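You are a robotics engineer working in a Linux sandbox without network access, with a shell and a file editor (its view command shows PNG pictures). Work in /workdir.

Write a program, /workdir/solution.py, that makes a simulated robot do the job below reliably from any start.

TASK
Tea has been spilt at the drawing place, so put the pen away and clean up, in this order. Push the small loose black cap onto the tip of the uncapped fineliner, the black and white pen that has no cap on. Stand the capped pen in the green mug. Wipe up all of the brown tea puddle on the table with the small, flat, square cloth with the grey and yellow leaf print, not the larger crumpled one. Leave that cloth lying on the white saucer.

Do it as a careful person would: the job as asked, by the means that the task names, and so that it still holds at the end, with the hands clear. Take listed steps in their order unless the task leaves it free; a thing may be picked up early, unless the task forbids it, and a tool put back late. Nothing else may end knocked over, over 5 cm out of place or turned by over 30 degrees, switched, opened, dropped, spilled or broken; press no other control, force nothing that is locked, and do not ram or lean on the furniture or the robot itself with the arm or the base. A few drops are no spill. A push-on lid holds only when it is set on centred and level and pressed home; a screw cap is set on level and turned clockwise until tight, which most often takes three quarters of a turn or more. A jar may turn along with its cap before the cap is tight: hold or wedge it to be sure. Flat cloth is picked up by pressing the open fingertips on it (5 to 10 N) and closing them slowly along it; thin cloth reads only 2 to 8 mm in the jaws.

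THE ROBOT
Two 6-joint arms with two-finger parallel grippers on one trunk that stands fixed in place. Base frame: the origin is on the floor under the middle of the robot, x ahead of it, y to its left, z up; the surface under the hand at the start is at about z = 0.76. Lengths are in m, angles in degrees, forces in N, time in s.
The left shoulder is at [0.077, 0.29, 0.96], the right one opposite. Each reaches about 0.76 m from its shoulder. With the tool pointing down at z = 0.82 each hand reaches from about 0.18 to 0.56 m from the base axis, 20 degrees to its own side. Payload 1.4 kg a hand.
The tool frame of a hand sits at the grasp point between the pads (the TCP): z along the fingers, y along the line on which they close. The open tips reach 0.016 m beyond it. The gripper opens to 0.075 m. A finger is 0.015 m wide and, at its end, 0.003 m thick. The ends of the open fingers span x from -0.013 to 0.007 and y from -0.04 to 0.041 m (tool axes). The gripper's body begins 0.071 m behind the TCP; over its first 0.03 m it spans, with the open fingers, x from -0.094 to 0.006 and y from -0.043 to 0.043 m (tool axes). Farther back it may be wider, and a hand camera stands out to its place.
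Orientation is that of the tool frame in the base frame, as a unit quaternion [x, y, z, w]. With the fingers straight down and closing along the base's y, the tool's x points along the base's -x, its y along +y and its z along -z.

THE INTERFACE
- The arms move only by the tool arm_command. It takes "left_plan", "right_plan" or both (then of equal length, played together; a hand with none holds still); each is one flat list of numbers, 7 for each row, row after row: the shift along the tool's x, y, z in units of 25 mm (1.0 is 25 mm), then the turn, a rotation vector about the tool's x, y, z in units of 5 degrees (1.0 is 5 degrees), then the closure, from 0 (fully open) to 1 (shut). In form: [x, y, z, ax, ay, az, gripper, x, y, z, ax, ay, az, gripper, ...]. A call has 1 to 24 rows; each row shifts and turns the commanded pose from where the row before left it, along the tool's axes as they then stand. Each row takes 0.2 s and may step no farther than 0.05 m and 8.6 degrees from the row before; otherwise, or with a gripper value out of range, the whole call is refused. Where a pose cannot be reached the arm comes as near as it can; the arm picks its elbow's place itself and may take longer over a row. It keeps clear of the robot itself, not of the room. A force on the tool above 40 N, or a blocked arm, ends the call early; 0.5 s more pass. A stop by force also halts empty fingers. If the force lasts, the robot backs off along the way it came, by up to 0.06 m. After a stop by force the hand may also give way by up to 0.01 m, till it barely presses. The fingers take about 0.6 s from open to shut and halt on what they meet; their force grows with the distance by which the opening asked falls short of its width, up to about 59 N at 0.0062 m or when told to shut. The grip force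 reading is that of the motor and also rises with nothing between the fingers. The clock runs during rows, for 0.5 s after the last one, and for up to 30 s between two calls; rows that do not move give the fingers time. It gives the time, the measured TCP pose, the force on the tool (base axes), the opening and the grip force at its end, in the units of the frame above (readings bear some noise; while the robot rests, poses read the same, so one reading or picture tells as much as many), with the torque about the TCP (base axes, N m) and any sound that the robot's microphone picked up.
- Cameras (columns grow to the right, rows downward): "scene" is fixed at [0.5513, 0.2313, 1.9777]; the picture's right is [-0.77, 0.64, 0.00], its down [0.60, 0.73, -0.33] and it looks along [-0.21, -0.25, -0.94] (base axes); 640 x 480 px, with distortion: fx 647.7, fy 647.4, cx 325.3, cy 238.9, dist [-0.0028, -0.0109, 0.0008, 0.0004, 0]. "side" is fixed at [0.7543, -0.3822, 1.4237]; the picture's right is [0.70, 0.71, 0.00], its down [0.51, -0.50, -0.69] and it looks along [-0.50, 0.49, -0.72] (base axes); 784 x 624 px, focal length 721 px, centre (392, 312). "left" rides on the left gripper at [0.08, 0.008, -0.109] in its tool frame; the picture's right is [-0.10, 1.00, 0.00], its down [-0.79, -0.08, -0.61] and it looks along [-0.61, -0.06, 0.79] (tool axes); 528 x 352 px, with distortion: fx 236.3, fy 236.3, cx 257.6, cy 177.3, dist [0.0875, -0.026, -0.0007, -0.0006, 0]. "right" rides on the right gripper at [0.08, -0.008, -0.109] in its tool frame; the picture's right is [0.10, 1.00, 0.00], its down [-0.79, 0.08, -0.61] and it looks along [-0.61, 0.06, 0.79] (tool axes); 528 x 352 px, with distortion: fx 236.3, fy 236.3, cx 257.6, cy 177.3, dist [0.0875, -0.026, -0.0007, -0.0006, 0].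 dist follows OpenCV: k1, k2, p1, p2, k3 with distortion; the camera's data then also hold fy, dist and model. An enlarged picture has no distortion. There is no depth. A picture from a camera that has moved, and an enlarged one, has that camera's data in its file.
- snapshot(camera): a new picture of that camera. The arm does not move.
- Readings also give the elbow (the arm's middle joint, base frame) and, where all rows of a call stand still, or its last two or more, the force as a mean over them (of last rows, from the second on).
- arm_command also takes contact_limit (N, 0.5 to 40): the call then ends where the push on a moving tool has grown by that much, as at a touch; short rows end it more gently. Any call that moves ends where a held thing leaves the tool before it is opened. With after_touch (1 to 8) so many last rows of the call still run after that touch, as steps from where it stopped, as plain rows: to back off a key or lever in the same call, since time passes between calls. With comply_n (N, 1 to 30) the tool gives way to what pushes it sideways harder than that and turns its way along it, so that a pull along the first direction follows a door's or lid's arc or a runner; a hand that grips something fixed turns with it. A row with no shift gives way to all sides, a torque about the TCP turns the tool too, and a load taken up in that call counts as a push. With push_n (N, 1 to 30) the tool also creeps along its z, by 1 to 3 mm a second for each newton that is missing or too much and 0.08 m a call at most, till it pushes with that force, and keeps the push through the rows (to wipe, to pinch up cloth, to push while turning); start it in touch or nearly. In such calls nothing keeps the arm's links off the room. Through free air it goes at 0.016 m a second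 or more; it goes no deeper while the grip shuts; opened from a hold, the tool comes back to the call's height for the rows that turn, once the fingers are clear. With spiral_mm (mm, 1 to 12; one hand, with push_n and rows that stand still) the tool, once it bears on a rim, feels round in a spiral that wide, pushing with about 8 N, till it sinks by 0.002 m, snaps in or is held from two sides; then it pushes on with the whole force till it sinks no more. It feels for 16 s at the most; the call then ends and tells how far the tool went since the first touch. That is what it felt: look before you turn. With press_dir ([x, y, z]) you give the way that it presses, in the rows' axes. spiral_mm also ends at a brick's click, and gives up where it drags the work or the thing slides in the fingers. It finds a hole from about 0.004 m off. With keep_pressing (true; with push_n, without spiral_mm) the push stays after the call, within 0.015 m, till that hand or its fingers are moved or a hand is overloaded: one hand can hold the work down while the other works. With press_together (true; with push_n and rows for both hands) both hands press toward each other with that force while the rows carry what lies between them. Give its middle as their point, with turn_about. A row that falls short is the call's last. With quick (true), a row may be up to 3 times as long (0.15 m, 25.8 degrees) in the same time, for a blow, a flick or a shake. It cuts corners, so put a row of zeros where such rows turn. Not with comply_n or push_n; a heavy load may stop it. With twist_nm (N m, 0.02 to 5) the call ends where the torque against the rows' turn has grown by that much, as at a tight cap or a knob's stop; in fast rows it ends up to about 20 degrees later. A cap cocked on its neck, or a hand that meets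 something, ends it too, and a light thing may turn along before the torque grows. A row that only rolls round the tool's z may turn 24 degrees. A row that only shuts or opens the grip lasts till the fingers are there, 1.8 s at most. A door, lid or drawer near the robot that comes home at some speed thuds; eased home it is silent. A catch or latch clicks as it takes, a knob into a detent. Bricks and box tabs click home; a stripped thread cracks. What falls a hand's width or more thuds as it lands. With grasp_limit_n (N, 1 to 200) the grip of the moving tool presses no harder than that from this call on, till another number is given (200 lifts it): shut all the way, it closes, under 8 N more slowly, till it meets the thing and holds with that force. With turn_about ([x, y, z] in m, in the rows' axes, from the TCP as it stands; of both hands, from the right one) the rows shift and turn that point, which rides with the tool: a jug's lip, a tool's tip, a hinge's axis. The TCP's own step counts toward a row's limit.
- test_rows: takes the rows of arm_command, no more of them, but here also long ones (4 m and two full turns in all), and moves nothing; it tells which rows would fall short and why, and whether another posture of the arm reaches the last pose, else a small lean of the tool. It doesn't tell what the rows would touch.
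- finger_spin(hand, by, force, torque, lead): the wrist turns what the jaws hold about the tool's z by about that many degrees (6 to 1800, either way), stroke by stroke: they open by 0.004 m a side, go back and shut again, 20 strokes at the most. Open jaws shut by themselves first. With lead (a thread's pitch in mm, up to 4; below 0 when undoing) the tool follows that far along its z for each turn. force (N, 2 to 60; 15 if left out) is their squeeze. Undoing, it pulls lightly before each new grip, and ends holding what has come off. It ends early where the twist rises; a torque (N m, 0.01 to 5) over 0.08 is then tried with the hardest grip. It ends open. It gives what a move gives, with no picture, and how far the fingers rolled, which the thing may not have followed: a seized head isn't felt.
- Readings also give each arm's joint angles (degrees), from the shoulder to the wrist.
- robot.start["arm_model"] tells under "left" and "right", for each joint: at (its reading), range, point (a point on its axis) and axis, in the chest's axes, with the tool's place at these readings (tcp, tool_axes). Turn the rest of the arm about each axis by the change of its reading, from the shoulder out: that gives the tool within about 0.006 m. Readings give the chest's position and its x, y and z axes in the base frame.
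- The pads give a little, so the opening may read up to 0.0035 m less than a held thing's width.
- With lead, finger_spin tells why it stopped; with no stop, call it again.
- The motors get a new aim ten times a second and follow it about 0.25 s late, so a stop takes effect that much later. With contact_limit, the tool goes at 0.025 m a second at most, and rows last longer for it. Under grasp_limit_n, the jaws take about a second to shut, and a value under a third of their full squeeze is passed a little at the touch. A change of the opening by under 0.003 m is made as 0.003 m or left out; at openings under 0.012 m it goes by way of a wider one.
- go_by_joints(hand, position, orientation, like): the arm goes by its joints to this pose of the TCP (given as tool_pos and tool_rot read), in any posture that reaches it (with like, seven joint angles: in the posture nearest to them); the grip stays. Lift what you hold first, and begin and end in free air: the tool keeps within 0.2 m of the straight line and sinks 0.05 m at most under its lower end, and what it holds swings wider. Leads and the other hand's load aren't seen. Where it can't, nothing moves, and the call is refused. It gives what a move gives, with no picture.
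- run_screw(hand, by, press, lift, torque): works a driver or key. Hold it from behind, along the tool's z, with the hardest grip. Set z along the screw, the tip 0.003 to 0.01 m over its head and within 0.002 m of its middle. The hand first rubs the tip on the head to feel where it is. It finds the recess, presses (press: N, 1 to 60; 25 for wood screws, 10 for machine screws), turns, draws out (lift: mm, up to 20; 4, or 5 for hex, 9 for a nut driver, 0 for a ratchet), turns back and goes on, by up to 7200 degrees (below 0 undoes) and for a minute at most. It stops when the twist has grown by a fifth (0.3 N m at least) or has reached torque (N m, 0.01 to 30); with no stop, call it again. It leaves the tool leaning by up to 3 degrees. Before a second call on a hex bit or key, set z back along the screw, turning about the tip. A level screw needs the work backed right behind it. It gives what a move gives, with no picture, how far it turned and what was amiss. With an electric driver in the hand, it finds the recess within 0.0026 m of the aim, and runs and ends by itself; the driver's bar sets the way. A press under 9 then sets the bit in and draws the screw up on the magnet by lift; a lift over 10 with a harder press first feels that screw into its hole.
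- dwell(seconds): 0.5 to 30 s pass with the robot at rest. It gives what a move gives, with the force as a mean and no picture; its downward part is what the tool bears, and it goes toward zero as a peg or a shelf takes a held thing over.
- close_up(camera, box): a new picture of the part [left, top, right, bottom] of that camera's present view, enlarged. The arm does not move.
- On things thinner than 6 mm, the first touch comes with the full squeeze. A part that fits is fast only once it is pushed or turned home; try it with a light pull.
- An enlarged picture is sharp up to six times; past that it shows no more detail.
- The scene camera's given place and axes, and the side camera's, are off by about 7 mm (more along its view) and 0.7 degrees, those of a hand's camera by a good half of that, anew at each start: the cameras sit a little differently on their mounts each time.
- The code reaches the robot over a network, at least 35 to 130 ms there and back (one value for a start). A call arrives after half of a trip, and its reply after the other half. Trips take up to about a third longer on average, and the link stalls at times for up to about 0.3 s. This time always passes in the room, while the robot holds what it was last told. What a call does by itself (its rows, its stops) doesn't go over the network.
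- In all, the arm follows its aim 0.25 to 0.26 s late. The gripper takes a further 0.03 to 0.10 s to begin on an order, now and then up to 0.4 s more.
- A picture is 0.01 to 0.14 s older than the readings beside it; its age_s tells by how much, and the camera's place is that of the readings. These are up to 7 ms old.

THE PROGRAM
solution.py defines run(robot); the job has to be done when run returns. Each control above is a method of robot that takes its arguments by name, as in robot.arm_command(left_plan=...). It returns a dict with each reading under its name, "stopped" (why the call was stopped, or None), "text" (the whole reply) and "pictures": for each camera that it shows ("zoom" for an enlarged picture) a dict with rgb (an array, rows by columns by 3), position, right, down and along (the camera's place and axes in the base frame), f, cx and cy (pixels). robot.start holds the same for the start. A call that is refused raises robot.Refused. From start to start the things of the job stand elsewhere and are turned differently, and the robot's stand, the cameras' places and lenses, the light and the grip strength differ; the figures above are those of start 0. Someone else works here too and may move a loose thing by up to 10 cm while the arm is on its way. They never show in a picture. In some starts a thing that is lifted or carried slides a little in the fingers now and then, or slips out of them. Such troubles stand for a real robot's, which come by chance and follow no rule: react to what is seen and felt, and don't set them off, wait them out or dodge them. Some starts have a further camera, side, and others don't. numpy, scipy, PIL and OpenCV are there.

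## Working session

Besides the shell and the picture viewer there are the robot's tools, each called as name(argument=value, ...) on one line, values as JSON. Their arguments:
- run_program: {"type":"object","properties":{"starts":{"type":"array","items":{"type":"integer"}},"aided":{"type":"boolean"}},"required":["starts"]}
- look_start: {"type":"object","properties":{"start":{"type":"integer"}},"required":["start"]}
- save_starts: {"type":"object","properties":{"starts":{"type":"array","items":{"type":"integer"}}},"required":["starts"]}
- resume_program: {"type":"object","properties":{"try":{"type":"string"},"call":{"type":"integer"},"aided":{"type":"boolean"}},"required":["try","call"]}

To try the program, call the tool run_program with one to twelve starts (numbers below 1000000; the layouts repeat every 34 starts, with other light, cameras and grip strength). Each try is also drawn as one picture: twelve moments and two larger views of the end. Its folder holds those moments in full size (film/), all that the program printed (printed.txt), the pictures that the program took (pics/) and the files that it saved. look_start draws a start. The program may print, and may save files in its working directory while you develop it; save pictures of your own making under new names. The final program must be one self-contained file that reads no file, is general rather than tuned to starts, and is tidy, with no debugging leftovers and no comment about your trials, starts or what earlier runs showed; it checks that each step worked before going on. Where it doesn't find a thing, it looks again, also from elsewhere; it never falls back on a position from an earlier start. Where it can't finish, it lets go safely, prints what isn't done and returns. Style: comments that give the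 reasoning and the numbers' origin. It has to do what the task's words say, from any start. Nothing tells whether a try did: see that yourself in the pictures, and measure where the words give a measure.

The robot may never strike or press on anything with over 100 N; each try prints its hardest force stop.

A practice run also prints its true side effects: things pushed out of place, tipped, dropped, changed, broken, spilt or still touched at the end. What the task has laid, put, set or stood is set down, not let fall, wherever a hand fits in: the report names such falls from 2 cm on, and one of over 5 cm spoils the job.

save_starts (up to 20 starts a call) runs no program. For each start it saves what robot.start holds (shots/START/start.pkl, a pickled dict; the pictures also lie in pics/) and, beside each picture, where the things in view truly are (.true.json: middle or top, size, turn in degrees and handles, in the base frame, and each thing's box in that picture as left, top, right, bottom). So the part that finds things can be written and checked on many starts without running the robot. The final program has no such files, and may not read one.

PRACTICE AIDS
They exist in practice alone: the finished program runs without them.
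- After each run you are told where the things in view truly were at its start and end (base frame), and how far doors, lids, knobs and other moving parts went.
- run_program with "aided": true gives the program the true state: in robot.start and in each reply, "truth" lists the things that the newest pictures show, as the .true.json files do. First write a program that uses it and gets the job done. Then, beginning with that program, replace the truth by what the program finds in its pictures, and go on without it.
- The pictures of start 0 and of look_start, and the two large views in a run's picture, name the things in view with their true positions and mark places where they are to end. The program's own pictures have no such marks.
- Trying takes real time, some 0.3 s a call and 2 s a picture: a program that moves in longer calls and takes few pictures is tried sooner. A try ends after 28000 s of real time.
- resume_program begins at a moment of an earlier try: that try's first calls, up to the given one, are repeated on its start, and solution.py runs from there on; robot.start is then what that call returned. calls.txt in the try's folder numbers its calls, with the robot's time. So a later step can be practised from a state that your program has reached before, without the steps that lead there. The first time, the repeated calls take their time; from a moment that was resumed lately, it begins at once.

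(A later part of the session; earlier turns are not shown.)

```bash
cd /workdir; cat > solution.py <<'E'
import numpy as np, time
from scipy.spatial.transform import Rotation as Rot
np.set_printoptions(precision=4,suppress=True,linewidth=200)
def run(robot):
    def show(tag,r,h='right'):
        print(tag,r['time'],r['stopped'],r[h+'_tool_pos'],Rot.from_quat(r[h+'_tool_rot']).as_euler('xyz',degrees=True).round(2),r[h+'_force'],r[h+'_joint angles'],list(r['pictures']))
    show('s',robot.start)
    for i in range(2):
        r=robot.arm_command(right_plan=[0,0,1,0,0,0,0]*2); show('down50',r)
    print(r['text'])
    for i in range(3):
        r=robot.arm_command(right_plan=[0,0,0,0,0,0,0]); show('zero',r)
    for i in range(6):
        r=robot.arm_command(right_plan=[0,0,0.04,0,0,0,0]); show('down1',r)
    for i in range(8):
        r=robot.arm_command(right_plan=[0,0,-0.04,0,0,0,0]); show('up1',r)
    for i in range(8):
        r=robot.arm_command(right_plan=[0,0.04,0,0,0,0,0]); show('y1',r)
    for i in range(8):
        r=robot.arm_command(right_plan=[0,-0.04,0,0,0,0,0]); show('y-1',r)
    for i in range(8):
        r=robot.arm_command(right_plan=[0.04,0,0,0,0,0,0]); show('x1',r)
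    for i in range(8):
        r=robot.arm_command(right_plan=[-0.04,0,0,0,0,0,0]); show('x-1',r)
    r=robot.arm_command(right_plan=[0,0,-1,0,0,0,0]*4); show('up100',r)
    r=robot.arm_command(right_plan=[0,0,0,0,0,1,0]*6); show('rz30',r)
    r=robot.arm_command(right_plan=[0,0,0,0,0,-1,0]*6); show('rz-30',r)
    r=robot.arm_command(right_plan=[0,0,0,0,-1,0,0]*6); show('ry-30',r)
    r=robot.arm_command(right_plan=[0,0,0,0,1,0,0]*6); show('ry30',r)
    r=robot.arm_command(right_plan=[0,0,0,1,0,0,0]*6); show('rx30',r)
    r=robot.arm_command(right_plan=[0,0,0,-1,0,0,0]*6); show('rx-30',r)
E
```

```text
(no output)
```

run_program(starts=[22])

```text
start 22: the program ran to its end; ended at 55 s after 58 calls; force stops 0; side effects: none; picture: runs/004_start22/film.png
truly, at the start (base frame, m): 0.5 mm fineliner pen middle [0.416, 0.084, 0.765], turned -99.0 degrees; mug top [0.49, -0.326, 0.767], turned 69.0 degrees; leaf print cloth middle [0.442, 0.163, 0.763], its own corners [[0.397, 0.215, 0.762], [0.392, 0.205, 0.766], [0.488, 0.206, 0.766], [0.493, 0.204, 0.762]], 55% lying open; saucer middle [0.321, -0.115, 0.769], turned 35.0 degrees; pen cap middle [0.339, 0.0, 0.779], turned -90.0 degrees; pressed cranesbill middle [0.343, 0.276, 0.773], turned -90.0 degrees; pressed rock rose middle [0.323, 0.306, 0.773], turned -90.0 degrees; pressed flowering sprig middle [0.443, 0.288, 0.773], turned -90.0 degrees; pressed dandelion leaf middle [0.371, 0.335, 0.773], turned -90.0 degrees; flower press board middle [0.396, 0.331, 0.766], turned -91.0 degrees; blotting board middle [0.404, 0.338, 0.772], turned -90.0 degrees; round glass cup middle [0.557, 0.214, 0.794], turned -48.0 degrees; mug middle [0.496, -0.309, 0.807], turned 69.0 degrees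; pressed seed head middle [0.344, 0.395, 0.773], turned -90.0 degrees; lemongrass bunch middle [0.592, 0.149, 0.875], turned -90.0 degrees; pressed dandelion middle [0.398, 0.407, 0.773], turned -90.0 degrees
truly, at the end (base frame, m): 0.5 mm fineliner pen middle [0.416, 0.084, 0.765], turned -99.0 degrees; mug top [0.49, -0.326, 0.767], turned 69.0 degrees; leaf print cloth middle [0.442, 0.163, 0.763], its own corners [[0.397, 0.215, 0.762], [0.392, 0.205, 0.766], [0.488, 0.206, 0.766], [0.493, 0.204, 0.762]], 55% lying open; saucer middle [0.321, -0.115, 0.769], turned 35.0 degrees; pen cap middle [0.339, 0.0, 0.779], turned -90.0 degrees; pressed cranesbill middle [0.343, 0.276, 0.773], turned -90.0 degrees; pressed rock rose middle [0.323, 0.306, 0.773], turned -90.0 degrees; pressed flowering sprig middle [0.443, 0.288, 0.773], turned -90.0 degrees; pressed dandelion leaf middle [0.371, 0.335, 0.773], turned -90.0 degrees; flower press board middle [0.396, 0.331, 0.766], turned -91.0 degrees; blotting board middle [0.404, 0.338, 0.772], turned -90.0 degrees; mug middle [0.496, -0.309, 0.807], turned 69.0 degrees; round glass cup middle [0.557, 0.214, 0.794], turned -48.0 degrees; pressed seed head middle [0.344, 0.395, 0.773], turned -90.0 degrees; lemongrass bunch middle [0.592, 0.149, 0.875], turned -90.0 degrees; pressed dandelion middle [0.398, 0.407, 0.773], turned -90.0 degrees
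 [30.6, 19.3, 0.0, 110.4, 50.4, 89.6, 30.5] []
x1 33.3 None [0.3012, -0.1298, 0.8584] [ 179.66   -0.46 -179.77] [3.7, 1.8, -0.6] [30.6, 19.1, 0.0, 110.8, 50.3, 89.6, 30.5] []
x1 34.2 None [0.3007, -0.1293, 0.8592] [ 179.66   -0.34 -179.77] [3.5, 2.2, 0.0] [30.7, 18.9, 0.0, 110.8, 50.4, 89.6, 30.5] []
x1 35.0 None [0.2998, -0.1303, 0.8591] [ 179.66   -0.34 -179.77] [3.2, 0.7, -0.9] [30.7, 18.7, 0.0, 111.1, 50.3, 89.6, 30.5] []
x1 35.8 None [0.2981, -0.1309, 0.8582] [ 179.77   -0.46 -179.77] [4.2, 2.0, -0.6] [30.7, 18.6, 0.0, 111.6, 50.1, 89.6, 30.5] []
x-1 36.7 None [0.298, -0.1312, 0.8582] [ 179.77   -0.46 -179.77] [1.3, 0.3, -0.6] [30.7, 18.6, 0.0, 111.6, 50.2, 89.6, 30.5] []
x-1 37.5 None [0.2982, -0.1312, 0.8581] [ 179.77   -0.46 -179.77] [0.7, 0.5, -0.9] [30.6, 18.6, 0.0, 111.6, 50.2, 89.6, 30.5] []
x-1 38.3 None [0.2983, -0.1319, 0.8583] [ 179.77   -0.46 -179.88] [-0.5, 0.0, -2.2] [30.5, 18.6, 0.0, 111.6, 50.2, 89.6, 30.5] []
x-1 39.1 None [0.2994, -0.1317, 0.859] [ 179.66   -0.46 -180.  ] [-3.7, -2.3, -0.9] [30.5, 18.6, 0.0, 111.3, 50.3, 89.6, 30.4] []
x-1 40.1 None [0.2998, -0.1315, 0.8591] [ 179.77   -0.34 -180.  ] [-1.3, 0.1, -1.1] [30.5, 18.6, 0.0, 111.3, 50.2, 89.6, 30.4] []
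x-1 40.9 None [0.301, -0.131, 0.8598] [ 179.66   -0.11 -179.89] [-2.8, -0.8, -1.1] [30.4, 18.6, 0.0, 111.1, 50.2, 89.6, 30.4] []
x-1 41.7 None [0.3019, -0.1306, 0.8602] [ 179.54    0.   -179.89] [-2.1, -1.3, -0.2] [30.4, 18.6, 0.0, 110.9, 50.2, 89.6, 30.4] []
x-1 42.6 None [0.3043, -0.1297, 0.8618] [ 179.31    0.34 -179.89] [-2.4, -1.1, -0.3] [30.4, 18.6, 0.0, 110.4, 50.3, 89.6, 30.3] []
up100 44.0 None [0.3059, -0.1283, 0.9545] [ 179.88   -0.69 -179.66] [-1.0, -1.0, -3.1] [30.4, 14.9, 0.0, 93.6, 72.0, 89.6, 30.2] []
rz30 46.0 None [0.3058, -0.1293, 0.9596] [179.89  -0.5  150.82] [3.2, 1.8, 0.9] [27.5, 10.9, 0.0, 97.3, 71.9, 89.6, 56.7] []
rz-30 47.8 None [0.3045, -0.1325, 0.9608] [179.31   0.11 179.66] [-3.0, -1.6, -2.9] [29.8, 13.1, 0.0, 94.3, 72.1, 89.4, 30.1] []
ry-30 49.6 None [0.3051, -0.1327, 0.9599] [ 179.59   29.18 -179.75] [2.3, 1.4, 1.5] [39.4, -8.4, 0.0, 118.2, 46.5, 107.6, 35.4] []
ry30 51.5 None [0.3046, -0.1314, 0.9616] [179.54   0.46 179.88] [-6.2, -2.8, -2.2] [30.2, 13.1, 0.0, 94.1, 72.2, 89.8, 30.3] []
rx30 53.3 None [0.3044, -0.1321, 0.96] [-157.85    0.54 -179.78] [-3.8, -3.9, -1.9] [38.8, 25.6, 0.0, 81.0, 87.4, 107.4, 40.9] []
rx-30 55.1 None [0.3058, -0.1322, 0.9569] [ 173.      0.01 -179.89] [1.2, 1.1, 0.7] [27.0, 10.9, 0.0, 98.1, 67.7, 83.8, 27.1] []
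```

```bash
cd /workdir; cat runs/*_start22/printed.txt
```

```text
s 0.0 None [0.3061, -0.1312, 0.9586] [ 179.54    0.12 -179.77] [0.0, 0.4, -0.1] [30.0, 13.7, 0.0, 94.0, 72.0, 89.6, 29.9] ['scene', 'right', 'left', 'side']
down50 1.0 None [0.3071, -0.1306, 0.9137] [ 179.08    0.57 -179.78] [0.3, 2.1, 2.1] [30.0, 14.9, 0.0, 102.8, 61.3, 89.6, 29.8] []
down50 2.0 None [0.3072, -0.1307, 0.8648] [ 179.08    0.57 -179.89] [-0.4, 0.4, 2.3] [30.0, 18.5, 0.0, 109.9, 50.7, 89.6, 29.8] []
time: 2.0
left_tool_pos: [0.3105, 0.1237, 0.9591]
left_tool_rot: [0.003, 1.0, 0.001, 0.003]
left_force: [0.5, 0.4, -0.7]
left_wrist_torque: [0.01, -0.02, -0.02]
left_opening: 0.0749
left_finger_force: 0.1
left_joint angles: [31.1, 15.4, 0.0, 91.7, 72.5, 90.3, 30.8]
left_elbow: [0.137, 0.2529, 1.215]
right_tool_pos: [0.3072, -0.1307, 0.8648]
right_tool_rot: [-0.001, 1.0, 0.008, 0.005]
right_force: [-0.4, 0.4, 2.3]
right_wrist_torque: [-0.03, 0.04, -0.06]
right_opening: 0.0749
right_finger_force: 0.1
right_joint angles: [30.0, 18.5, 0.0, 109.9, 50.7, 89.6, 29.8]
right_elbow: [0.1499, -0.2479, 1.21]
right joints allow a turn about the tool's z of: [90.0, -150.0]
chest position: [0.0001, -0.0001, 0.96]
chest axes: [[1.0, 0.0, 0.0], [0.0, 1.0, 0.0], [0.0, 0.0, 1.0]]
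zero 2.9 None [0.3071, -0.1307, 0.8648] [ 179.08    0.57 -179.89] [-1.0, 0.5, 1.7] [30.0, 18.4, 0.0, 109.9, 50.7, 89.6, 29.9] []
zero 3.7 None [0.3071, -0.1308, 0.8648] [ 179.2     0.57 -179.89] [-0.6, 0.6, 1.8] [30.0, 18.5, 0.0, 109.9, 50.7, 89.6, 29.8] []
zero 4.5 None [0.307, -0.1308, 0.8647] [ 179.2     0.57 -179.89] [-0.4, 0.6, 1.3] [30.0, 18.5, 0.0, 109.9, 50.7, 89.6, 29.8] []
down1 5.3 None [0.3067, -0.1304, 0.8617] [ 179.2     0.35 -179.77] [0.5, 0.4, 0.4] [30.1, 18.9, 0.0, 110.1, 50.3, 89.6, 29.9] []
down1 6.2 None [0.3071, -0.13, 0.8608] [ 179.2     0.46 -179.77] [0.2, 0.2, 2.6] [30.1, 19.0, 0.0, 110.2, 50.0, 89.6, 29.9] []
down1 7.0 None [0.3067, -0.1293, 0.8595] [ 179.31    0.35 -179.66] [-2.2, -1.3, 1.0] [30.2, 19.2, 0.0, 110.1, 50.0, 89.6, 29.9] []
down1 7.8 None [0.3071, -0.129, 0.859] [ 179.2     0.35 -179.66] [0.7, -0.4, 2.5] [30.2, 19.3, 0.0, 110.2, 49.7, 89.6, 29.9] []
down1 8.7 None [0.3078, -0.1295, 0.8579] [ 179.2     0.46 -179.77] [-0.1, 0.2, 1.4] [30.1, 19.5, 0.0, 110.2, 49.5, 89.6, 29.9] []
down1 9.5 None [0.308, -0.1289, 0.8567] [ 179.2     0.46 -179.66] [-0.3, -0.6, 1.7] [30.2, 19.6, 0.0, 110.3, 49.2, 89.6, 29.9] []
up1 10.3 None [0.3078, -0.1293, 0.8567] [ 179.2     0.35 -179.77] [2.5, 0.3, 1.2] [30.1, 19.6, 0.0, 110.4, 49.3, 89.6, 29.9] []
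up1 11.1 None [0.3077, -0.1293, 0.8567] [ 179.2     0.35 -179.66] [0.2, 1.1, 0.7] [30.1, 19.6, 0.0, 110.4, 49.3, 89.6, 29.9] []
up1 11.9 None [0.3072, -0.1293, 0.8565] [ 179.31    0.35 -179.66] [3.0, 1.4, 0.1] [30.2, 19.6, 0.0, 110.4, 49.3, 89.6, 29.9] []
up1 12.8 None [0.3068, -0.1302, 0.8567] [ 179.43    0.23 -179.77] [1.1, -0.2, -0.5] [30.1, 19.6, 0.0, 110.4, 49.5, 89.6, 29.9] []
up1 13.6 None [0.3064, -0.1297, 0.8567] [ 179.43    0.23 -179.66] [-0.4, -0.6, -0.8] [30.2, 19.6, 0.0, 110.4, 49.5, 89.6, 29.9] []
up1 14.4 None [0.3052, -0.1302, 0.8571] [ 179.54   -0.11 -179.66] [1.2, 0.0, -1.6] [30.2, 19.6, 0.0, 110.4, 49.9, 89.6, 29.9] []
up1 15.3 None [0.3047, -0.1307, 0.8573] [ 179.54   -0.23 -179.66] [-0.6, -0.9, -1.7] [30.2, 19.6, 0.0, 110.4, 50.1, 89.6, 29.9] []
up1 16.1 None [0.3047, -0.131, 0.8575] [ 179.54   -0.23 -179.77] [0.4, 0.6, -1.0] [30.1, 19.6, 0.0, 110.4, 50.1, 89.6, 29.9] []
y1 16.9 None [0.3045, -0.1306, 0.8575] [ 179.54   -0.23 -179.66] [-1.2, 0.0, -1.9] [30.2, 19.6, 0.0, 110.4, 50.1, 89.6, 29.9] []
y1 17.8 None [0.3045, -0.1304, 0.8574] [ 179.54   -0.23 -179.66] [0.0, -0.6, -0.3] [30.3, 19.6, 0.0, 110.4, 50.1, 89.6, 30.0] []
y1 18.6 None [0.3046, -0.129, 0.8577] [ 179.54   -0.23 -179.66] [-0.5, -0.5, -1.0] [30.5, 19.6, 0.0, 110.2, 50.1, 89.6, 30.2] []
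y1 19.4 None [0.3053, -0.1285, 0.8584] [ 179.54    0.   -179.66] [-2.1, -1.9, -1.7] [30.5, 19.6, 0.0, 110.1, 50.1, 89.6, 30.2] []
y1 20.2 None [0.3051, -0.1271, 0.8591] [ 179.54    0.   -179.77] [-0.4, -1.4, -1.4] [30.7, 19.6, 0.0, 109.9, 50.3, 89.6, 30.5] []
y1 21.1 None [0.3051, -0.1271, 0.8591] [ 179.54    0.   -179.77] [-1.2, -1.9, -0.9] [30.7, 19.6, 0.0, 109.9, 50.3, 89.5, 30.5] []
y1 21.9 None [0.3055, -0.1246, 0.8606] [ 179.43    0.23 -179.77] [-1.1, -1.6, 0.0] [31.0, 19.6, 0.0, 109.5, 50.4, 89.5, 30.8] []
y1 22.7 None [0.3056, -0.1238, 0.8604] [ 179.31    0.23 -179.77] [-2.9, -2.6, 0.4] [31.1, 19.6, 0.0, 109.4, 50.4, 89.5, 30.9] []
y-1 23.5 None [0.3056, -0.1238, 0.8604] [ 179.31    0.23 -179.77] [-2.4, -1.9, 0.3] [31.1, 19.6, 0.0, 109.4, 50.4, 89.5, 30.9] []
y-1 24.3 None [0.3058, -0.1241, 0.8605] [ 179.31    0.35 -179.77] [-1.9, -0.9, -0.3] [31.1, 19.6, 0.0, 109.4, 50.4, 89.5, 30.9] []
y-1 25.1 None [0.3062, -0.1245, 0.8608] [ 179.31    0.34 -179.89] [-1.6, -1.6, 0.0] [31.0, 19.6, 0.0, 109.4, 50.4, 89.5, 30.9] []
y-1 25.9 None [0.3065, -0.1249, 0.8609] [ 179.31    0.34 -179.89] [1.7, 1.0, 0.0] [30.9, 19.6, 0.0, 109.4, 50.4, 89.5, 30.8] []
y-1 26.8 None [0.3066, -0.1251, 0.8605] [179.31   0.34 180.  ] [0.5, -0.3, -0.4] [30.8, 19.6, 0.0, 109.4, 50.4, 89.6, 30.8] []
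y-1 27.6 None [0.3073, -0.1261, 0.8606] [179.31   0.34 180.  ] [2.0, 1.3, 0.2] [30.6, 19.6, 0.0, 109.4, 50.4, 89.6, 30.6] []
y-1 28.4 None [0.3071, -0.1263, 0.8604] [179.31   0.34 180.  ] [1.6, 1.8, 0.1] [30.6, 19.6, 0.0, 109.5, 50.4, 89.6, 30.6] []
y-1 29.2 None [0.3072, -0.1274, 0.8602] [179.43   0.23 180.  ] [1.8, 1.5, 0.6] [30.4, 19.6, 0.0, 109.6, 50.4, 89.6, 30.4] []
x1 30.1 None [0.3053, -0.1282, 0.8591] [ 179.54   -0.11 -180.  ] [3.2, 2.9, -0.3] [30.5, 19.5, 0.0, 109.9, 50.4, 89.6, 30.4] []
x1 30.9 None [0.305, -0.1283, 0.8591] [ 179.66   -0.11 -179.89] [1.5, 0.9, -0.2] [30.5, 19.6, 0.0, 109.9, 50.4, 89.6, 30.4] []
x1 31.7 None [0.304, -0.129, 0.8583] [ 179.66   -0.23 -180.  ] [3.3, 1.4, 0.9] [30.5, 19.5, 0.0, 110.2, 50.3, 89.6, 30.4] []
x1 32.5 None [0.3027, -0.1292, 0.8583] [ 179.66   -0.34 -179.88] [3.0, 2.4, -0.6] [30.6, 19.3, 0.0, 110.4, 50.4, 89.6, 30.5] []
x1 33.3 None [0.3012, -0.1298, 0.8584] [ 179.66   -0.46 -179.77] [3.7, 1.8, -0.6] [30.6, 19.1, 0.0, 110.8, 50.3, 89.6, 30.5] []
x1 34.2 None [0.3007, -0.1293, 0.8592] [ 179.66   -0.34 -179.77] [3.5, 2.2, 0.0] [30.7, 18.9, 0.0, 110.8, 50.4, 89.6, 30.5] []
x1 35.0 None [0.2998, -0.1303, 0.8591] [ 179.66   -0.34 -179.77] [3.2, 0.7, -0.9] [30.7, 18.7, 0.0, 111.1, 50.3, 89.6, 30.5] []
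x1 35.8 None [0.2981, -0.1309, 0.8582] [ 179.77   -0.46 -179.77] [4.2, 2.0, -0.6] [30.7, 18.6, 0.0, 111.6, 50.1, 89.6, 30.5] []
x-1 36.7 None [0.298, -0.1312, 0.8582] [ 179.77   -0.46 -179.77] [1.3, 0.3, -0.6] [30.7, 18.6, 0.0, 111.6, 50.2, 89.6, 30.5] []
x-1 37.5 None [0.2982, -0.1312, 0.8581] [ 179.77   -0.46 -179.77] [0.7, 0.5, -0.9] [30.6, 18.6, 0.0, 111.6, 50.2, 89.6, 30.5] []
x-1 38.3 None [0.2983, -0.1319, 0.8583] [ 179.77   -0.46 -179.88] [-0.5, 0.0, -2.2] [30.5, 18.6, 0.0, 111.6, 50.2, 89.6, 30.5] []
x-1 39.1 None [0.2994, -0.1317, 0.859] [ 179.66   -0.46 -180.  ] [-3.7, -2.3, -0.9] [30.5, 18.6, 0.0, 111.3, 50.3, 89.6, 30.4] []
x-1 40.1 None [0.2998, -0.1315, 0.8591] [ 179.77   -0.34 -180.  ] [-1.3, 0.1, -1.1] [30.5, 18.6, 0.0, 111.3, 50.2, 89.6, 30.4] []
x-1 40.9 None [0.301, -0.131, 0.8598] [ 179.66   -0.11 -179.89] [-2.8, -0.8, -1.1] [30.4, 18.6, 0.0, 111.1, 50.2, 89.6, 30.4] []
x-1 41.7 None [0.3019, -0.1306, 0.8602] [ 179.54    0.   -179.89] [-2.1, -1.3, -0.2] [30.4, 18.6, 0.0, 110.9, 50.2, 89.6, 30.4] []
x-1 42.6 None [0.3043, -0.1297, 0.8618] [ 179.31    0.34 -179.89] [-2.4, -1.1, -0.3] [30.4, 18.6, 0.0, 110.4, 50.3, 89.6, 30.3] []
up100 44.0 None [0.3059, -0.1283, 0.9545] [ 179.88   -0.69 -179.66] [-1.0, -1.0, -3.1] [30.4, 14.9, 0.0, 93.6, 72.0, 89.6, 30.2] []
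rz30 46.0 None [0.3058, -0.1293, 0.9596] [179.89  -0.5  150.82] [3.2, 1.8, 0.9] [27.5, 10.9, 0.0, 97.3, 71.9, 89.6, 56.7] []
rz-30 47.8 None [0.3045, -0.1325, 0.9608] [179.31   0.11 179.66] [-3.0, -1.6, -2.9] [29.8, 13.1, 0.0, 94.3, 72.1, 89.4, 30.1] []
ry-30 49.6 None [0.3051, -0.1327, 0.9599] [ 179.59   29.18 -179.75] [2.3, 1.4, 1.5] [39.4, -8.4, 0.0, 118.2, 46.5, 107.6, 35.4] []
ry30 51.5 None [0.3046, -0.1314, 0.9616] [179.54   0.46 179.88] [-6.2, -2.8, -2.2] [30.2, 13.1, 0.0, 94.1, 72.2, 89.8, 30.3] []
rx30 53.3 None [0.3044, -0.1321, 0.96] [-157.85    0.54 -179.78] [-3.8, -3.9, -1.9] [38.8, 25.6, 0.0, 81.0, 87.4, 107.4, 40.9] []
rx-30 55.1 None [0.3058, -0.1322, 0.9569] [ 173.      0.01 -179.89] [1.2, 1.1, 0.7] [27.0, 10.9, 0.0, 98.1, 67.7, 83.8, 27.1] []
```

```bash
cd /workdir; mkdir -p dev; cat > dev/lib0.py <<'E'
import numpy as np, time, pickle, cv2
from scipy.spatial.transform import Rotation as Rot
np.set_printoptions(precision=4,suppress=True,linewidth=200)
J=[0,1,3,4,5,6]
def rv(v): return Rot.from_rotvec(v).as_matrix()
def lg(R): return Rot.from_matrix(R).as_rotvec()
def unit(v): v=np.asarray(v,float); return v/np.linalg.norm(v)
class Arm:
    def __init__(s,m,chest):
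        s.at=np.radians(m['at'])[J]; s.rng=np.radians(m['range'])[J]
        s.pt=np.array(m['point'])[J]+chest; s.ax=np.array(m['axis'])[J]; s.ax/=np.linalg.norm(s.ax,axis=1)[:,None]
        s.tcp=np.array(m['tcp'])+chest; s.R=Rot.from_matrix(np.array(m['tool_axes']).T).as_matrix()
    def fk(s,q,full=False):
        R=np.eye(3);t=np.zeros(3);P=[];A=[]
        for i in range(6):
            P.append(R@s.pt[i]+t);A.append(R@s.ax[i])
            Ri=cv2.Rodrigues(s.ax[i]*(q[i]-s.at[i]))[0]
            t=R@(s.pt[i]-Ri@s.pt[i])+t; R=R@Ri
        if full: return R@s.tcp+t,R@s.R,np.array(P),np.array(A)
        return R@s.tcp+t,R@s.R
    def ik(s,p,R,q0=None):
        q=np.array(s.at if q0 is None else q0,float)
        for it in range(60):
            pp,RR,P,A=s.fk(q,True)
            e=np.r_[p-pp,0.2*cv2.Rodrigues(R@RR.T)[0].ravel()]
            if np.linalg.norm(e)<1e-5:break
            Jm=np.vstack([np.cross(A,pp-P).T,0.2*A.T])
            dq=Jm.T@np.linalg.solve(Jm@Jm.T+1e-5*np.eye(6),e)
            dq*=min(1,0.4/np.abs(dq).max())
            q=np.clip(q+dq,s.rng[:,0],s.rng[:,1])
        return q,np.linalg.norm(e)
def down(yaw,tilt=0,tdir=None):
    R=Rot.from_euler('z',yaw,degrees=True).as_matrix()@np.diag([-1.,1,-1])
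    if tdir is None: tdir=yaw
    a=np.radians(tdir); ax=np.array([np.sin(a),-np.cos(a),0])
    return Rot.from_rotvec(ax*np.radians(tilt)).as_matrix()@R
def proj(p,X):
    d=np.array(X)-p['position']
    z=d@p['along']
    return np.array([p['cx']+p['f']*(d@p['right'])/z, p['cy']+p['f']*(d@p['down'])/z])
class Hand:
    def __init__(s,bot,name):
        s.bot=bot;s.name=name
        st=bot.robot.start
        s.arm=Arm(bot.model[name],bot.chest)
        s.read(st); s.cp,s.cR=s.p.copy(),s.R.copy(); s.grip=0. if s.opening>0.06 else 1.
    def read(s,r):
        n=s.name
        s.p=np.array(r[n+'_tool_pos']);s.R=Rot.from_quat(r[n+'_tool_rot']).as_matrix()
        s.q=np.radians(r[n+'_joint angles'])[J]; s.opening=r[n+'_opening']; s.force=np.array(r[n+'_force'])
    def rows(s,poses,grips=None):
        out=[]
        for i,(p,R) in enumerate(poses):
            if grips is not None: s.grip=grips[i] if np.ndim(grips) else grips
            out+=list(s.cR.T@(p-s.cp)/0.025)+list(np.degrees(lg(s.cR.T@R))/5)+[s.grip]
            s.cp,s.cR=np.array(p),R
        return [float(x) for x in out]
    def line(s,p,R=None,step=0.03,deg=7,n=None):
        R=s.cR if R is None else R
        d=lg(s.cR.T@R); p=np.array(p,float)
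        if n is None: n=max(1,int(np.ceil(max(np.linalg.norm(p-s.cp)/step,np.degrees(np.linalg.norm(d))/deg))))
        return [(s.cp+(p-s.cp)*k/n,s.cR@rv(d*k/n)) for k in range(1,n+1)]
    def play(s,poses,grips=None,**kw):
        for i in range(0,len(poses),24):
            r=s.bot.call('arm_command',**{s.name+'_plan':s.rows(poses[i:i+24],grips if not np.ndim(grips) else grips[i:i+24])},**kw)
            if r['stopped']:
                print('STOP',r['stopped']); s.cp,s.cR=s.p.copy(),s.R.copy(); break
        return r
    def move(s,p,R=None,step=0.03,deg=7,grip=None,**kw):
        return s.play(s.line(p,R,step,deg),grip,**kw)
    def setgrip(s,g,n=1,**kw):
        return s.play([(s.cp,s.cR)]*n,g,**kw)
class Bot:
    def __init__(s,robot):
        s.robot=robot; st=robot.start
        s.model=st['arm_model']; s.chest=np.array(st['chest position'])
        s.L=Hand(s,'left');s.Rr=Hand(s,'right'); s.log=[]; s.n=0; s.truth=st.get('truth')
    def call(s,name,**kw):
        r=getattr(s.robot,name)(**kw); s.n+=1
        if 'left_tool_pos' in r: s.L.read(r);s.Rr.read(r); s.time=r['time']; s.last=r
        if r.get('truth'): s.truth=r['truth']
        s.log.append(dict(n=s.n,name=name,kw=kw,r={k:v for k,v in r.items() if k!='pictures'},cmd={h.name:(h.cp.copy(),h.cR.copy()) for h in (s.L,s.Rr)}))
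        return r
    def both(s,lp,lR,rp,rR,step=0.03,deg=7,**kw):
        n=max(len(s.L.line(lp,lR,step,deg)),len(s.Rr.line(rp,rR,step,deg)))
        a=s.L.line(lp,lR,n=n);b=s.Rr.line(rp,rR,n=n)
        for i in range(0,n,24):
            r=s.call('arm_command',left_plan=s.L.rows(a[i:i+24]),right_plan=s.Rr.rows(b[i:i+24]),**kw)
            if r['stopped']: print('STOP',r['stopped'])
        return r
    def snap(s,c): return s.call('snapshot',camera=c)['pictures'][c]
    def zoom(s,c,box): return s.call('close_up',camera=c,box=[int(round(x)) for x in box])['pictures']['zoom']
    def T(s,name,key='centre'):
        for t in s.truth:
            if t['name']==name and key in t: return t
    def save(s): pickle.dump(s.log,open('log.pkl','wb'))
E
cat > dev/e1.py <<'E'
def run(robot):
    b=Bot(robot); L,R=b.L,b.Rr
    b.both([0.2,0.52,0.97],down(45),[0.2,-0.52,0.97],down(-45),step=0.04)
    p=b.snap('scene')
    T=lambda n:np.array(b.T(n)['centre'])
    cap=T('pen cap');pen=T('0.5 mm fineliner pen')
    U=np.array([proj(p,[x,y,0.76]) for x in (0.25,0.62) for y in (-0.2,0.3)])
    c=(U.max(0)+U.min(0))/2; w=max((U.max(0)-U.min(0))/[640,480])/2
    b.zoom('scene',[max(0,c[0]-640*w),max(0,c[1]-480*w),min(640,c[0]+640*w),min(480,c[1]+480*w)])
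    yaw=np.degrees(np.arctan2(cap[1]+0.3,cap[0]-0.06))
    R.move([0.3,-0.2,0.95],down(yaw,10),step=0.04)
    for z in (0.90,0.83):
        R.move([cap[0],cap[1],z],down(yaw,20)); b.snap('right')
    rng=np.random.default_rng(0)
    p0,R0=R.cp.copy(),R.cR.copy()
    for i in range(10):
        R.move(p0+rng.normal(size=3)*[0.01,0.01,0.004],R0@rv(rng.normal(size=3)*0.03))
        if i%3==0: b.snap('right')
    R.move([cap[0],cap[1],0.86],down(yaw,0)); b.snap('right')
    R.move([0.3,-0.25,0.95],down(10,0)); b.snap('right')
    L.move([0.3,0.25,0.95],down(-9),step=0.04)
    for z in (0.88,0.81):
        L.move([pen[0],pen[1],z],down(-9,0)); b.snap('left')
    b.zoom('left',[264-100,177-80,264+100,177+53])
    L.setgrip(1); b.snap('left'); b.zoom('left',[264-100,177-80,264+100,177+53])
    b.snap('side')
    b.save()
E
cat dev/lib0.py dev/e1.py > solution.py
```

```text
(no output)
```

run_program(starts=[0,1,12], aided=true)

```text
start 0: the program crashed; ended at 3 s after 2 calls; force stops 0; side effects: none; picture: runs/005_start0/film.png
truly, at the start (base frame, m): 0.5 mm fineliner pen middle [0.416, 0.084, 0.765], turned -99.0 degrees; mug top [0.477, -0.18, 0.767], turned -2.0 degrees; leaf print cloth middle [0.442, 0.163, 0.763], its own corners [[0.397, 0.215, 0.762], [0.392, 0.205, 0.766], [0.488, 0.206, 0.766], [0.493, 0.204, 0.762]], 55% lying open; saucer middle [0.321, -0.177, 0.769], turned -165.0 degrees; mug middle [0.495, -0.181, 0.807], turned -2.0 degrees; pen cap middle [0.339, 0.0, 0.779], turned -90.0 degrees; pressed cranesbill middle [0.343, 0.276, 0.773], turned -90.0 degrees; pressed rock rose middle [0.323, 0.306, 0.773], turned -90.0 degrees; pressed flowering sprig middle [0.443, 0.288, 0.773], turned -90.0 degrees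; pressed dandelion leaf middle [0.371, 0.335, 0.773], turned -90.0 degrees; magnifying glass middle [0.4, -0.429, 0.764], turned -90.0 degrees; flower press board middle [0.396, 0.331, 0.766], turned -91.0 degrees; blotting board middle [0.404, 0.338, 0.772], turned -90.0 degrees; round glass cup middle [0.557, 0.214, 0.794], turned -48.0 degrees; pressed seed head middle [0.344, 0.395, 0.773], turned -90.0 degrees; lemongrass bunch middle [0.592, 0.149, 0.875], turned -90.0 degrees
truly, at the end (base frame, m): 0.5 mm fineliner pen middle [0.416, 0.084, 0.765], turned -99.0 degrees; mug top [0.477, -0.18, 0.767], turned -2.0 degrees; leaf print cloth middle [0.442, 0.163, 0.763], its own corners [[0.397, 0.215, 0.762], [0.392, 0.205, 0.766], [0.488, 0.206, 0.766], [0.493, 0.204, 0.762]], 55% lying open; saucer middle [0.321, -0.177, 0.769], turned -165.0 degrees; pressed seed head middle [0.344, 0.395, 0.773], turned -90.0 degrees; mobile phone middle [0.397, 0.503, 0.764], turned -89.0 degrees; 0.3 mm fineliner pen middle [0.415, 0.59, 0.765], turned -101.0 degrees; pressed dandelion middle [0.397, 0.407, 0.773], turned -90.0 degrees; phone side button middle [0.419, 0.467, 0.765], slid to -0.0 (shut 0.0, open 0.001); magnifying glass middle [0.4, -0.429, 0.764], turned -90.0 degrees; pressed rock rose middle [0.323, 0.306, 0.773], turned -90.0 degrees; magnifying glass middle [0.45, 0.558, 0.764], turned -5.0 degrees; pressed dandelion leaf middle [0.371, 0.335, 0.773], turned -90.0 degrees; pencil middle [0.441, 0.596, 0.764], turned 79.0 degrees; blotting board middle [0.404, 0.338, 0.772], turned -90.0 degrees; flower press board middle [0.396, 0.331, 0.766], turned -91.0 degrees
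truly, parts that move: phone side button slides from 0 (shut) to 1 (open) mm: -0 at the start, -0 to -0 on the way, -0 at the end
Traceback (most recent call last):
  File "solution.py", line 102, in run
    cap=T('pen cap');pen=T('0.5 mm fineliner pen')
  File "solution.py", line 101, in <lambda>
    T=lambda n:np.array(b.T(n)['centre'])
                        ~~~~~~^^^^^^^^^^
TypeError: 'NoneType' object is not subscriptable

start 1: the program crashed; ended at 2 s after 2 calls; force stops 0; side effects: none; picture: runs/005_start1/film.png
truly, at the start (base frame, m): 0.5 mm fineliner pen middle [0.416, 0.034, 0.765], turned -99.0 degrees; leaf print cloth middle [0.442, 0.113, 0.763], its own corners [[0.397, 0.165, 0.762], [0.392, 0.155, 0.766], [0.488, 0.156, 0.766], [0.493, 0.154, 0.762]], 55% lying open; saucer middle [0.336, -0.322, 0.769], turned 139.0 degrees; pressed seed head middle [0.344, 0.345, 0.773], turned -90.0 degrees; mug middle [0.484, -0.224, 0.807], turned -90.0 degrees; pressed dandelion middle [0.398, 0.357, 0.773], turned -90.0 degrees; mobile phone middle [0.397, 0.453, 0.764], turned -89.0 degrees; pressed dandelion leaf middle [0.371, 0.285, 0.773], turned -90.0 degrees; pressed rock rose middle [0.323, 0.256, 0.773], turned -90.0 degrees; pen cap middle [0.339, -0.05, 0.779], turned -90.0 degrees; blotting board middle [0.404, 0.288, 0.772], turned -90.0 degrees; flower press board middle [0.396, 0.281, 0.766], turned -91.0 degrees; 0.3 mm fineliner pen middle [0.415, 0.54, 0.765], turned -101.0 degrees; magnifying glass middle [0.45, 0.508, 0.764], turned -5.0 degrees; pressed daisy middle [0.473, 0.334, 0.774], turned -90.0 degrees; pressed cranesbill middle [0.343, 0.226, 0.773], turned -90.0 degrees
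truly, at the end (base frame, m): 0.5 mm fineliner pen middle [0.416, 0.034, 0.765], turned -99.0 degrees; leaf print cloth middle [0.442, 0.113, 0.763], its own corners [[0.397, 0.165, 0.762], [0.392, 0.155, 0.766], [0.488, 0.156, 0.766], [0.493, 0.154, 0.762]], 55% lying open; saucer middle [0.336, -0.322, 0.769], turned 139.0 degrees; magnifying glass middle [0.4, -0.479, 0.764], turned -90.0 degrees; mobile phone middle [0.397, 0.453, 0.764], turned -89.0 degrees; 0.3 mm fineliner pen middle [0.415, 0.54, 0.765], turned -101.0 degrees; pressed seed head middle [0.344, 0.345, 0.773], turned -90.0 degrees; magnifying glass middle [0.45, 0.508, 0.764], turned -5.0 degrees; pressed dandelion middle [0.398, 0.357, 0.773], turned -90.0 degrees; pencil middle [0.441, 0.545, 0.764], turned 79.0 degrees; pressed rock rose middle [0.323, 0.256, 0.773], turned -90.0 degrees; lavender sketch middle [0.444, 0.648, 0.76], its own corners [[0.366, 0.74, 0.76], [0.336, 0.595, 0.76], [0.522, 0.556, 0.76], [0.552, 0.701, 0.76]], 100% lying open; pressed dandelion leaf middle [0.371, 0.285, 0.773], turned -90.0 degrees; blotting board middle [0.404, 0.288, 0.772], turned -90.0 degrees; flower press board middle [0.396, 0.281, 0.766], turned -91.0 degrees; eraser middle [0.507, 0.489, 0.765], turned 80.0 degrees
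Traceback (most recent call last):
  File "solution.py", line 102, in run
    cap=T('pen cap');pen=T('0.5 mm fineliner pen')
  File "solution.py", line 101, in <lambda>
    T=lambda n:np.array(b.T(n)['centre'])
                        ~~~~~~^^^^^^^^^^
TypeError: 'NoneType' object is not subscriptable

start 12: the program crashed; ended at 3 s after 2 calls; force stops 0; side effects: none; picture: runs/005_start12/film.png
truly, at the start (base frame, m): 0.5 mm fineliner pen middle [0.366, 0.134, 0.765], turned -99.0 degrees; mug top [0.45, -0.15, 0.767], turned -90.0 degrees; leaf print cloth middle [0.392, 0.213, 0.763], its own corners [[0.347, 0.265, 0.762], [0.342, 0.255, 0.766], [0.438, 0.256, 0.766], [0.443, 0.254, 0.762]], 55% lying open; saucer middle [0.3, -0.235, 0.769], turned -113.0 degrees; mug middle [0.45, -0.168, 0.807], turned -90.0 degrees; pen cap middle [0.289, 0.05, 0.779], turned -90.0 degrees; pressed cranesbill middle [0.293, 0.326, 0.773], turned -90.0 degrees; magnifying glass middle [0.35, -0.379, 0.764], turned -90.0 degrees; round glass cup middle [0.507, 0.264, 0.794], turned -48.0 degrees; pressed rock rose middle [0.273, 0.356, 0.773], turned -90.0 degrees; pressed flowering sprig middle [0.393, 0.338, 0.773], turned -90.0 degrees; lemongrass bunch middle [0.542, 0.199, 0.875], turned -90.0 degrees; rubber stamp middle [0.57, -0.07, 0.799], turned -90.0 degrees; pad of herb labels middle [0.56, -0.22, 0.764], turned -90.0 degrees; pressed dandelion leaf middle [0.321, 0.385, 0.773], turned -90.0 degrees; flower press board middle [0.346, 0.381, 0.766], turned -91.0 degrees
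truly, at the end (base frame, m): 0.5 mm fineliner pen middle [0.366, 0.134, 0.765], turned -99.0 degrees; mug top [0.45, -0.15, 0.767], turned -90.0 degrees; leaf print cloth middle [0.392, 0.213, 0.763], its own corners [[0.347, 0.265, 0.762], [0.342, 0.255, 0.766], [0.438, 0.256, 0.766], [0.443, 0.254, 0.762]], 55% lying open; saucer middle [0.3, -0.235, 0.769], turned -113.0 degrees; pressed seed head middle [0.294, 0.445, 0.773], turned -90.0 degrees; pressed dandelion middle [0.348, 0.457, 0.773], turned -90.0 degrees; pressed rock rose middle [0.273, 0.356, 0.773], turned -90.0 degrees; mobile phone middle [0.347, 0.553, 0.764], turned -89.0 degrees; phone side button middle [0.369, 0.517, 0.765], slid to -0.0 (shut 0.0, open 0.001); pressed dandelion leaf middle [0.321, 0.385, 0.773], turned -90.0 degrees; blotting board middle [0.354, 0.388, 0.772], turned -90.0 degrees; flower press board middle [0.346, 0.381, 0.766], turned -91.0 degrees; pressed cranesbill middle [0.293, 0.326, 0.773], turned -90.0 degrees; 0.3 mm fineliner pen middle [0.365, 0.64, 0.765], turned -101.0 degrees; magnifying glass middle [0.35, -0.379, 0.764], turned -90.0 degrees; magnifying glass middle [0.4, 0.608, 0.764], turned -5.0 degrees
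truly, parts that move: phone side button slides from 0 (shut) to 1 (open) mm: -0 at the start, -0 to -0 on the way, -0 at the end
Traceback (most recent call last):
  File "solution.py", line 102, in run
    cap=T('pen cap');pen=T('0.5 mm fineliner pen')
  File "solution.py", line 101, in <lambda>
    T=lambda n:np.array(b.T(n)['centre'])
                        ~~~~~~^^^^^^^^^^
TypeError: 'NoneType' object is not subscriptable
```

```bash
cd /workdir; ls runs; ls runs/005*/ runs/005*/pics | tr '\n' ' '
```

```text
003_start0
004_start22
005_start0
005_start1
005_start12
runs/005_start0/: calls.txt film film.png pics printed.txt solution.py  runs/005_start0/pics: 000_left.json 000_left.png 000_right.json 000_right.png 000_scene.json 000_scene.png 000_side.json 000_side.png 002_scene.json 002_scene.png  runs/005_start1/: calls.txt film film.png pics printed.txt solution.py  runs/005_start1/pics: 000_left.json 000_left.png 000_right.json 000_right.png 000_scene.json 000_scene.png 000_side.json 000_side.png 002_scene.json 002_scene.png  runs/005_start12/: calls.txt film film.png pics printed.txt solution.py  runs/005_start12/pics: 000_left.json 000_left.png 000_right.json 000_right.png 000_scene.json 000_scene.png 000_side.json 000_side.png 002_scene.json 002_scene.png 
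```

```bash
cd /workdir; python3 - <<'E'
s=open('dev/lib0.py').read()
s=s.replace("s.truth=st.get('truth')","s.truth=list(st.get('truth') or [])")
s=s.replace("if r.get('truth'): s.truth=r['truth']","if r.get('truth'): s.truth=r['truth']+s.truth")
open('dev/lib0.py','w').write(s)
E
cat dev/lib0.py dev/e1.py > solution.py
```

```text
(no output)
```

run_program(starts=[0,1,12], aided=true)

```text
start 0: the program ran to its end; ended at 31 s after 36 calls; force stops 0; side effects: none; picture: runs/006_start0/film.png
truly, at the start (base frame, m): 0.5 mm fineliner pen middle [0.416, 0.084, 0.765], turned -99.0 degrees; mug top [0.477, -0.18, 0.767], turned -2.0 degrees; leaf print cloth middle [0.442, 0.163, 0.763], its own corners [[0.397, 0.215, 0.762], [0.392, 0.205, 0.766], [0.488, 0.206, 0.766], [0.493, 0.204, 0.762]], 55% lying open; saucer middle [0.321, -0.177, 0.769], turned -165.0 degrees; mug middle [0.495, -0.181, 0.807], turned -2.0 degrees; pen cap middle [0.339, 0.0, 0.779], turned -90.0 degrees; pressed cranesbill middle [0.343, 0.276, 0.773], turned -90.0 degrees; pressed rock rose middle [0.323, 0.306, 0.773], turned -90.0 degrees; pressed flowering sprig middle [0.443, 0.288, 0.773], turned -90.0 degrees; pressed dandelion leaf middle [0.371, 0.335, 0.773], turned -90.0 degrees; magnifying glass middle [0.4, -0.429, 0.764], turned -90.0 degrees; flower press board middle [0.396, 0.331, 0.766], turned -91.0 degrees; blotting board middle [0.404, 0.338, 0.772], turned -90.0 degrees; round glass cup middle [0.557, 0.214, 0.794], turned -48.0 degrees; pressed seed head middle [0.344, 0.395, 0.773], turned -90.0 degrees; lemongrass bunch middle [0.592, 0.149, 0.875], turned -90.0 degrees
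truly, at the end (base frame, m): 0.5 mm fineliner pen middle [0.416, 0.084, 0.765], turned -99.0 degrees; mug top [0.477, -0.18, 0.767], turned -2.0 degrees; leaf print cloth middle [0.442, 0.163, 0.763], its own corners [[0.397, 0.215, 0.762], [0.392, 0.205, 0.766], [0.488, 0.206, 0.766], [0.493, 0.204, 0.762]], 55% lying open; saucer middle [0.321, -0.177, 0.769], turned -165.0 degrees; pen cap middle [0.339, 0.0, 0.779], turned -90.0 degrees; round glass cup middle [0.557, 0.214, 0.794], turned -48.0 degrees; pressed cranesbill middle [0.343, 0.276, 0.773], turned -90.0 degrees; lemongrass bunch middle [0.592, 0.149, 0.875], turned -90.0 degrees; lemongrass vase middle [0.622, 0.122, 0.796], turned -90.0 degrees; pressed flowering sprig middle [0.443, 0.288, 0.773], turned -90.0 degrees; pressed rock rose middle [0.323, 0.306, 0.773], turned -90.0 degrees; mug middle [0.495, -0.181, 0.807], turned -2.0 degrees; flower press board middle [0.396, 0.331, 0.766], turned -91.0 degrees; rose petal middle [0.65, 0.167, 0.763], turned 80.0 degrees; blotting board middle [0.404, 0.338, 0.772], turned -90.0 degrees; pressed dandelion leaf middle [0.371, 0.335, 0.773], turned -90.0 degrees
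truly, parts that move: phone side button slides from 0 (shut) to 1 (open) mm: -0 at the start, -0 to -0 on the way, -0 at the end

start 1: the program ran to its end; ended at 29 s after 36 calls; force stops 0; side effects: none; picture: runs/006_start1/film.png
truly, at the start (base frame, m): 0.5 mm fineliner pen middle [0.416, 0.034, 0.765], turned -99.0 degrees; leaf print cloth middle [0.442, 0.113, 0.763], its own corners [[0.397, 0.165, 0.762], [0.392, 0.155, 0.766], [0.488, 0.156, 0.766], [0.493, 0.154, 0.762]], 55% lying open; saucer middle [0.336, -0.322, 0.769], turned 139.0 degrees; pressed seed head middle [0.344, 0.345, 0.773], turned -90.0 degrees; mug middle [0.484, -0.224, 0.807], turned -90.0 degrees; pressed dandelion middle [0.398, 0.357, 0.773], turned -90.0 degrees; mobile phone middle [0.397, 0.453, 0.764], turned -89.0 degrees; pressed dandelion leaf middle [0.371, 0.285, 0.773], turned -90.0 degrees; pressed rock rose middle [0.323, 0.256, 0.773], turned -90.0 degrees; pen cap middle [0.339, -0.05, 0.779], turned -90.0 degrees; blotting board middle [0.404, 0.288, 0.772], turned -90.0 degrees; flower press board middle [0.396, 0.281, 0.766], turned -91.0 degrees; 0.3 mm fineliner pen middle [0.415, 0.54, 0.765], turned -101.0 degrees; magnifying glass middle [0.45, 0.508, 0.764], turned -5.0 degrees; pressed daisy middle [0.473, 0.334, 0.774], turned -90.0 degrees; pressed cranesbill middle [0.343, 0.226, 0.773], turned -90.0 degrees
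truly, at the end (base frame, m): 0.5 mm fineliner pen middle [0.416, 0.034, 0.765], turned -99.0 degrees; mug top [0.484, -0.206, 0.767], turned -90.0 degrees; leaf print cloth middle [0.442, 0.113, 0.763], its own corners [[0.397, 0.165, 0.762], [0.392, 0.155, 0.766], [0.488, 0.156, 0.766], [0.493, 0.154, 0.762]], 55% lying open; saucer middle [0.336, -0.322, 0.769], turned 139.0 degrees; pen cap middle [0.339, -0.05, 0.779], turned -90.0 degrees; round glass cup middle [0.557, 0.164, 0.794], turned -48.0 degrees; lemongrass bunch middle [0.592, 0.099, 0.875], turned -90.0 degrees; pressed cranesbill middle [0.343, 0.226, 0.773], turned -90.0 degrees; lemongrass vase middle [0.622, 0.072, 0.796], turned -90.0 degrees; pressed flowering sprig middle [0.443, 0.238, 0.773], turned -90.0 degrees; mug middle [0.484, -0.224, 0.807], turned -90.0 degrees; pressed rock rose middle [0.323, 0.256, 0.773], turned -90.0 degrees; rose petal middle [0.65, 0.117, 0.763], turned 80.0 degrees; flower press board middle [0.396, 0.281, 0.766], turned -91.0 degrees; blotting board middle [0.404, 0.288, 0.772], turned -90.0 degrees; pressed dandelion leaf middle [0.371, 0.285, 0.773], turned -90.0 degrees

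start 12: the program ran to its end; ended at 30 s after 36 calls; force stops 0; side effects: none; picture: runs/006_start12/film.png
truly, at the start (base frame, m): 0.5 mm fineliner pen middle [0.366, 0.134, 0.765], turned -99.0 degrees; mug top [0.45, -0.15, 0.767], turned -90.0 degrees; leaf print cloth middle [0.392, 0.213, 0.763], its own corners [[0.347, 0.265, 0.762], [0.342, 0.255, 0.766], [0.438, 0.256, 0.766], [0.443, 0.254, 0.762]], 55% lying open; saucer middle [0.3, -0.235, 0.769], turned -113.0 degrees; mug middle [0.45, -0.168, 0.807], turned -90.0 degrees; pen cap middle [0.289, 0.05, 0.779], turned -90.0 degrees; pressed cranesbill middle [0.293, 0.326, 0.773], turned -90.0 degrees; magnifying glass middle [0.35, -0.379, 0.764], turned -90.0 degrees; round glass cup middle [0.507, 0.264, 0.794], turned -48.0 degrees; pressed rock rose middle [0.273, 0.356, 0.773], turned -90.0 degrees; pressed flowering sprig middle [0.393, 0.338, 0.773], turned -90.0 degrees; lemongrass bunch middle [0.542, 0.199, 0.875], turned -90.0 degrees; rubber stamp middle [0.57, -0.07, 0.799], turned -90.0 degrees; pad of herb labels middle [0.56, -0.22, 0.764], turned -90.0 degrees; pressed dandelion leaf middle [0.321, 0.385, 0.773], turned -90.0 degrees; flower press board middle [0.346, 0.381, 0.766], turned -91.0 degrees
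truly, at the end (base frame, m): 0.5 mm fineliner pen middle [0.366, 0.134, 0.765], turned -99.0 degrees; mug top [0.45, -0.15, 0.767], turned -90.0 degrees; leaf print cloth middle [0.392, 0.213, 0.763], its own corners [[0.347, 0.265, 0.762], [0.342, 0.255, 0.766], [0.438, 0.256, 0.766], [0.443, 0.254, 0.762]], 55% lying open; saucer middle [0.3, -0.235, 0.769], turned -113.0 degrees; pen cap middle [0.289, 0.05, 0.779], turned -90.0 degrees; round glass cup middle [0.507, 0.264, 0.794], turned -48.0 degrees; lemongrass bunch middle [0.542, 0.199, 0.875], turned -90.0 degrees; pressed cranesbill middle [0.293, 0.326, 0.773], turned -90.0 degrees; lemongrass vase middle [0.572, 0.172, 0.796], turned -90.0 degrees; pressed flowering sprig middle [0.393, 0.338, 0.773], turned -90.0 degrees; magnifying glass middle [0.35, -0.379, 0.764], turned -90.0 degrees; mug middle [0.45, -0.168, 0.807], turned -90.0 degrees; pressed rock rose middle [0.273, 0.356, 0.773], turned -90.0 degrees; flower press board middle [0.346, 0.381, 0.766], turned -91.0 degrees; rose petal middle [0.6, 0.217, 0.763], turned 80.0 degrees; blotting board middle [0.354, 0.388, 0.772], turned -90.0 degrees
truly, parts that move: phone side button slides from 0 (shut) to 1 (open) mm: -0 at the start, -0 to -0 on the way, -0 at the end
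```

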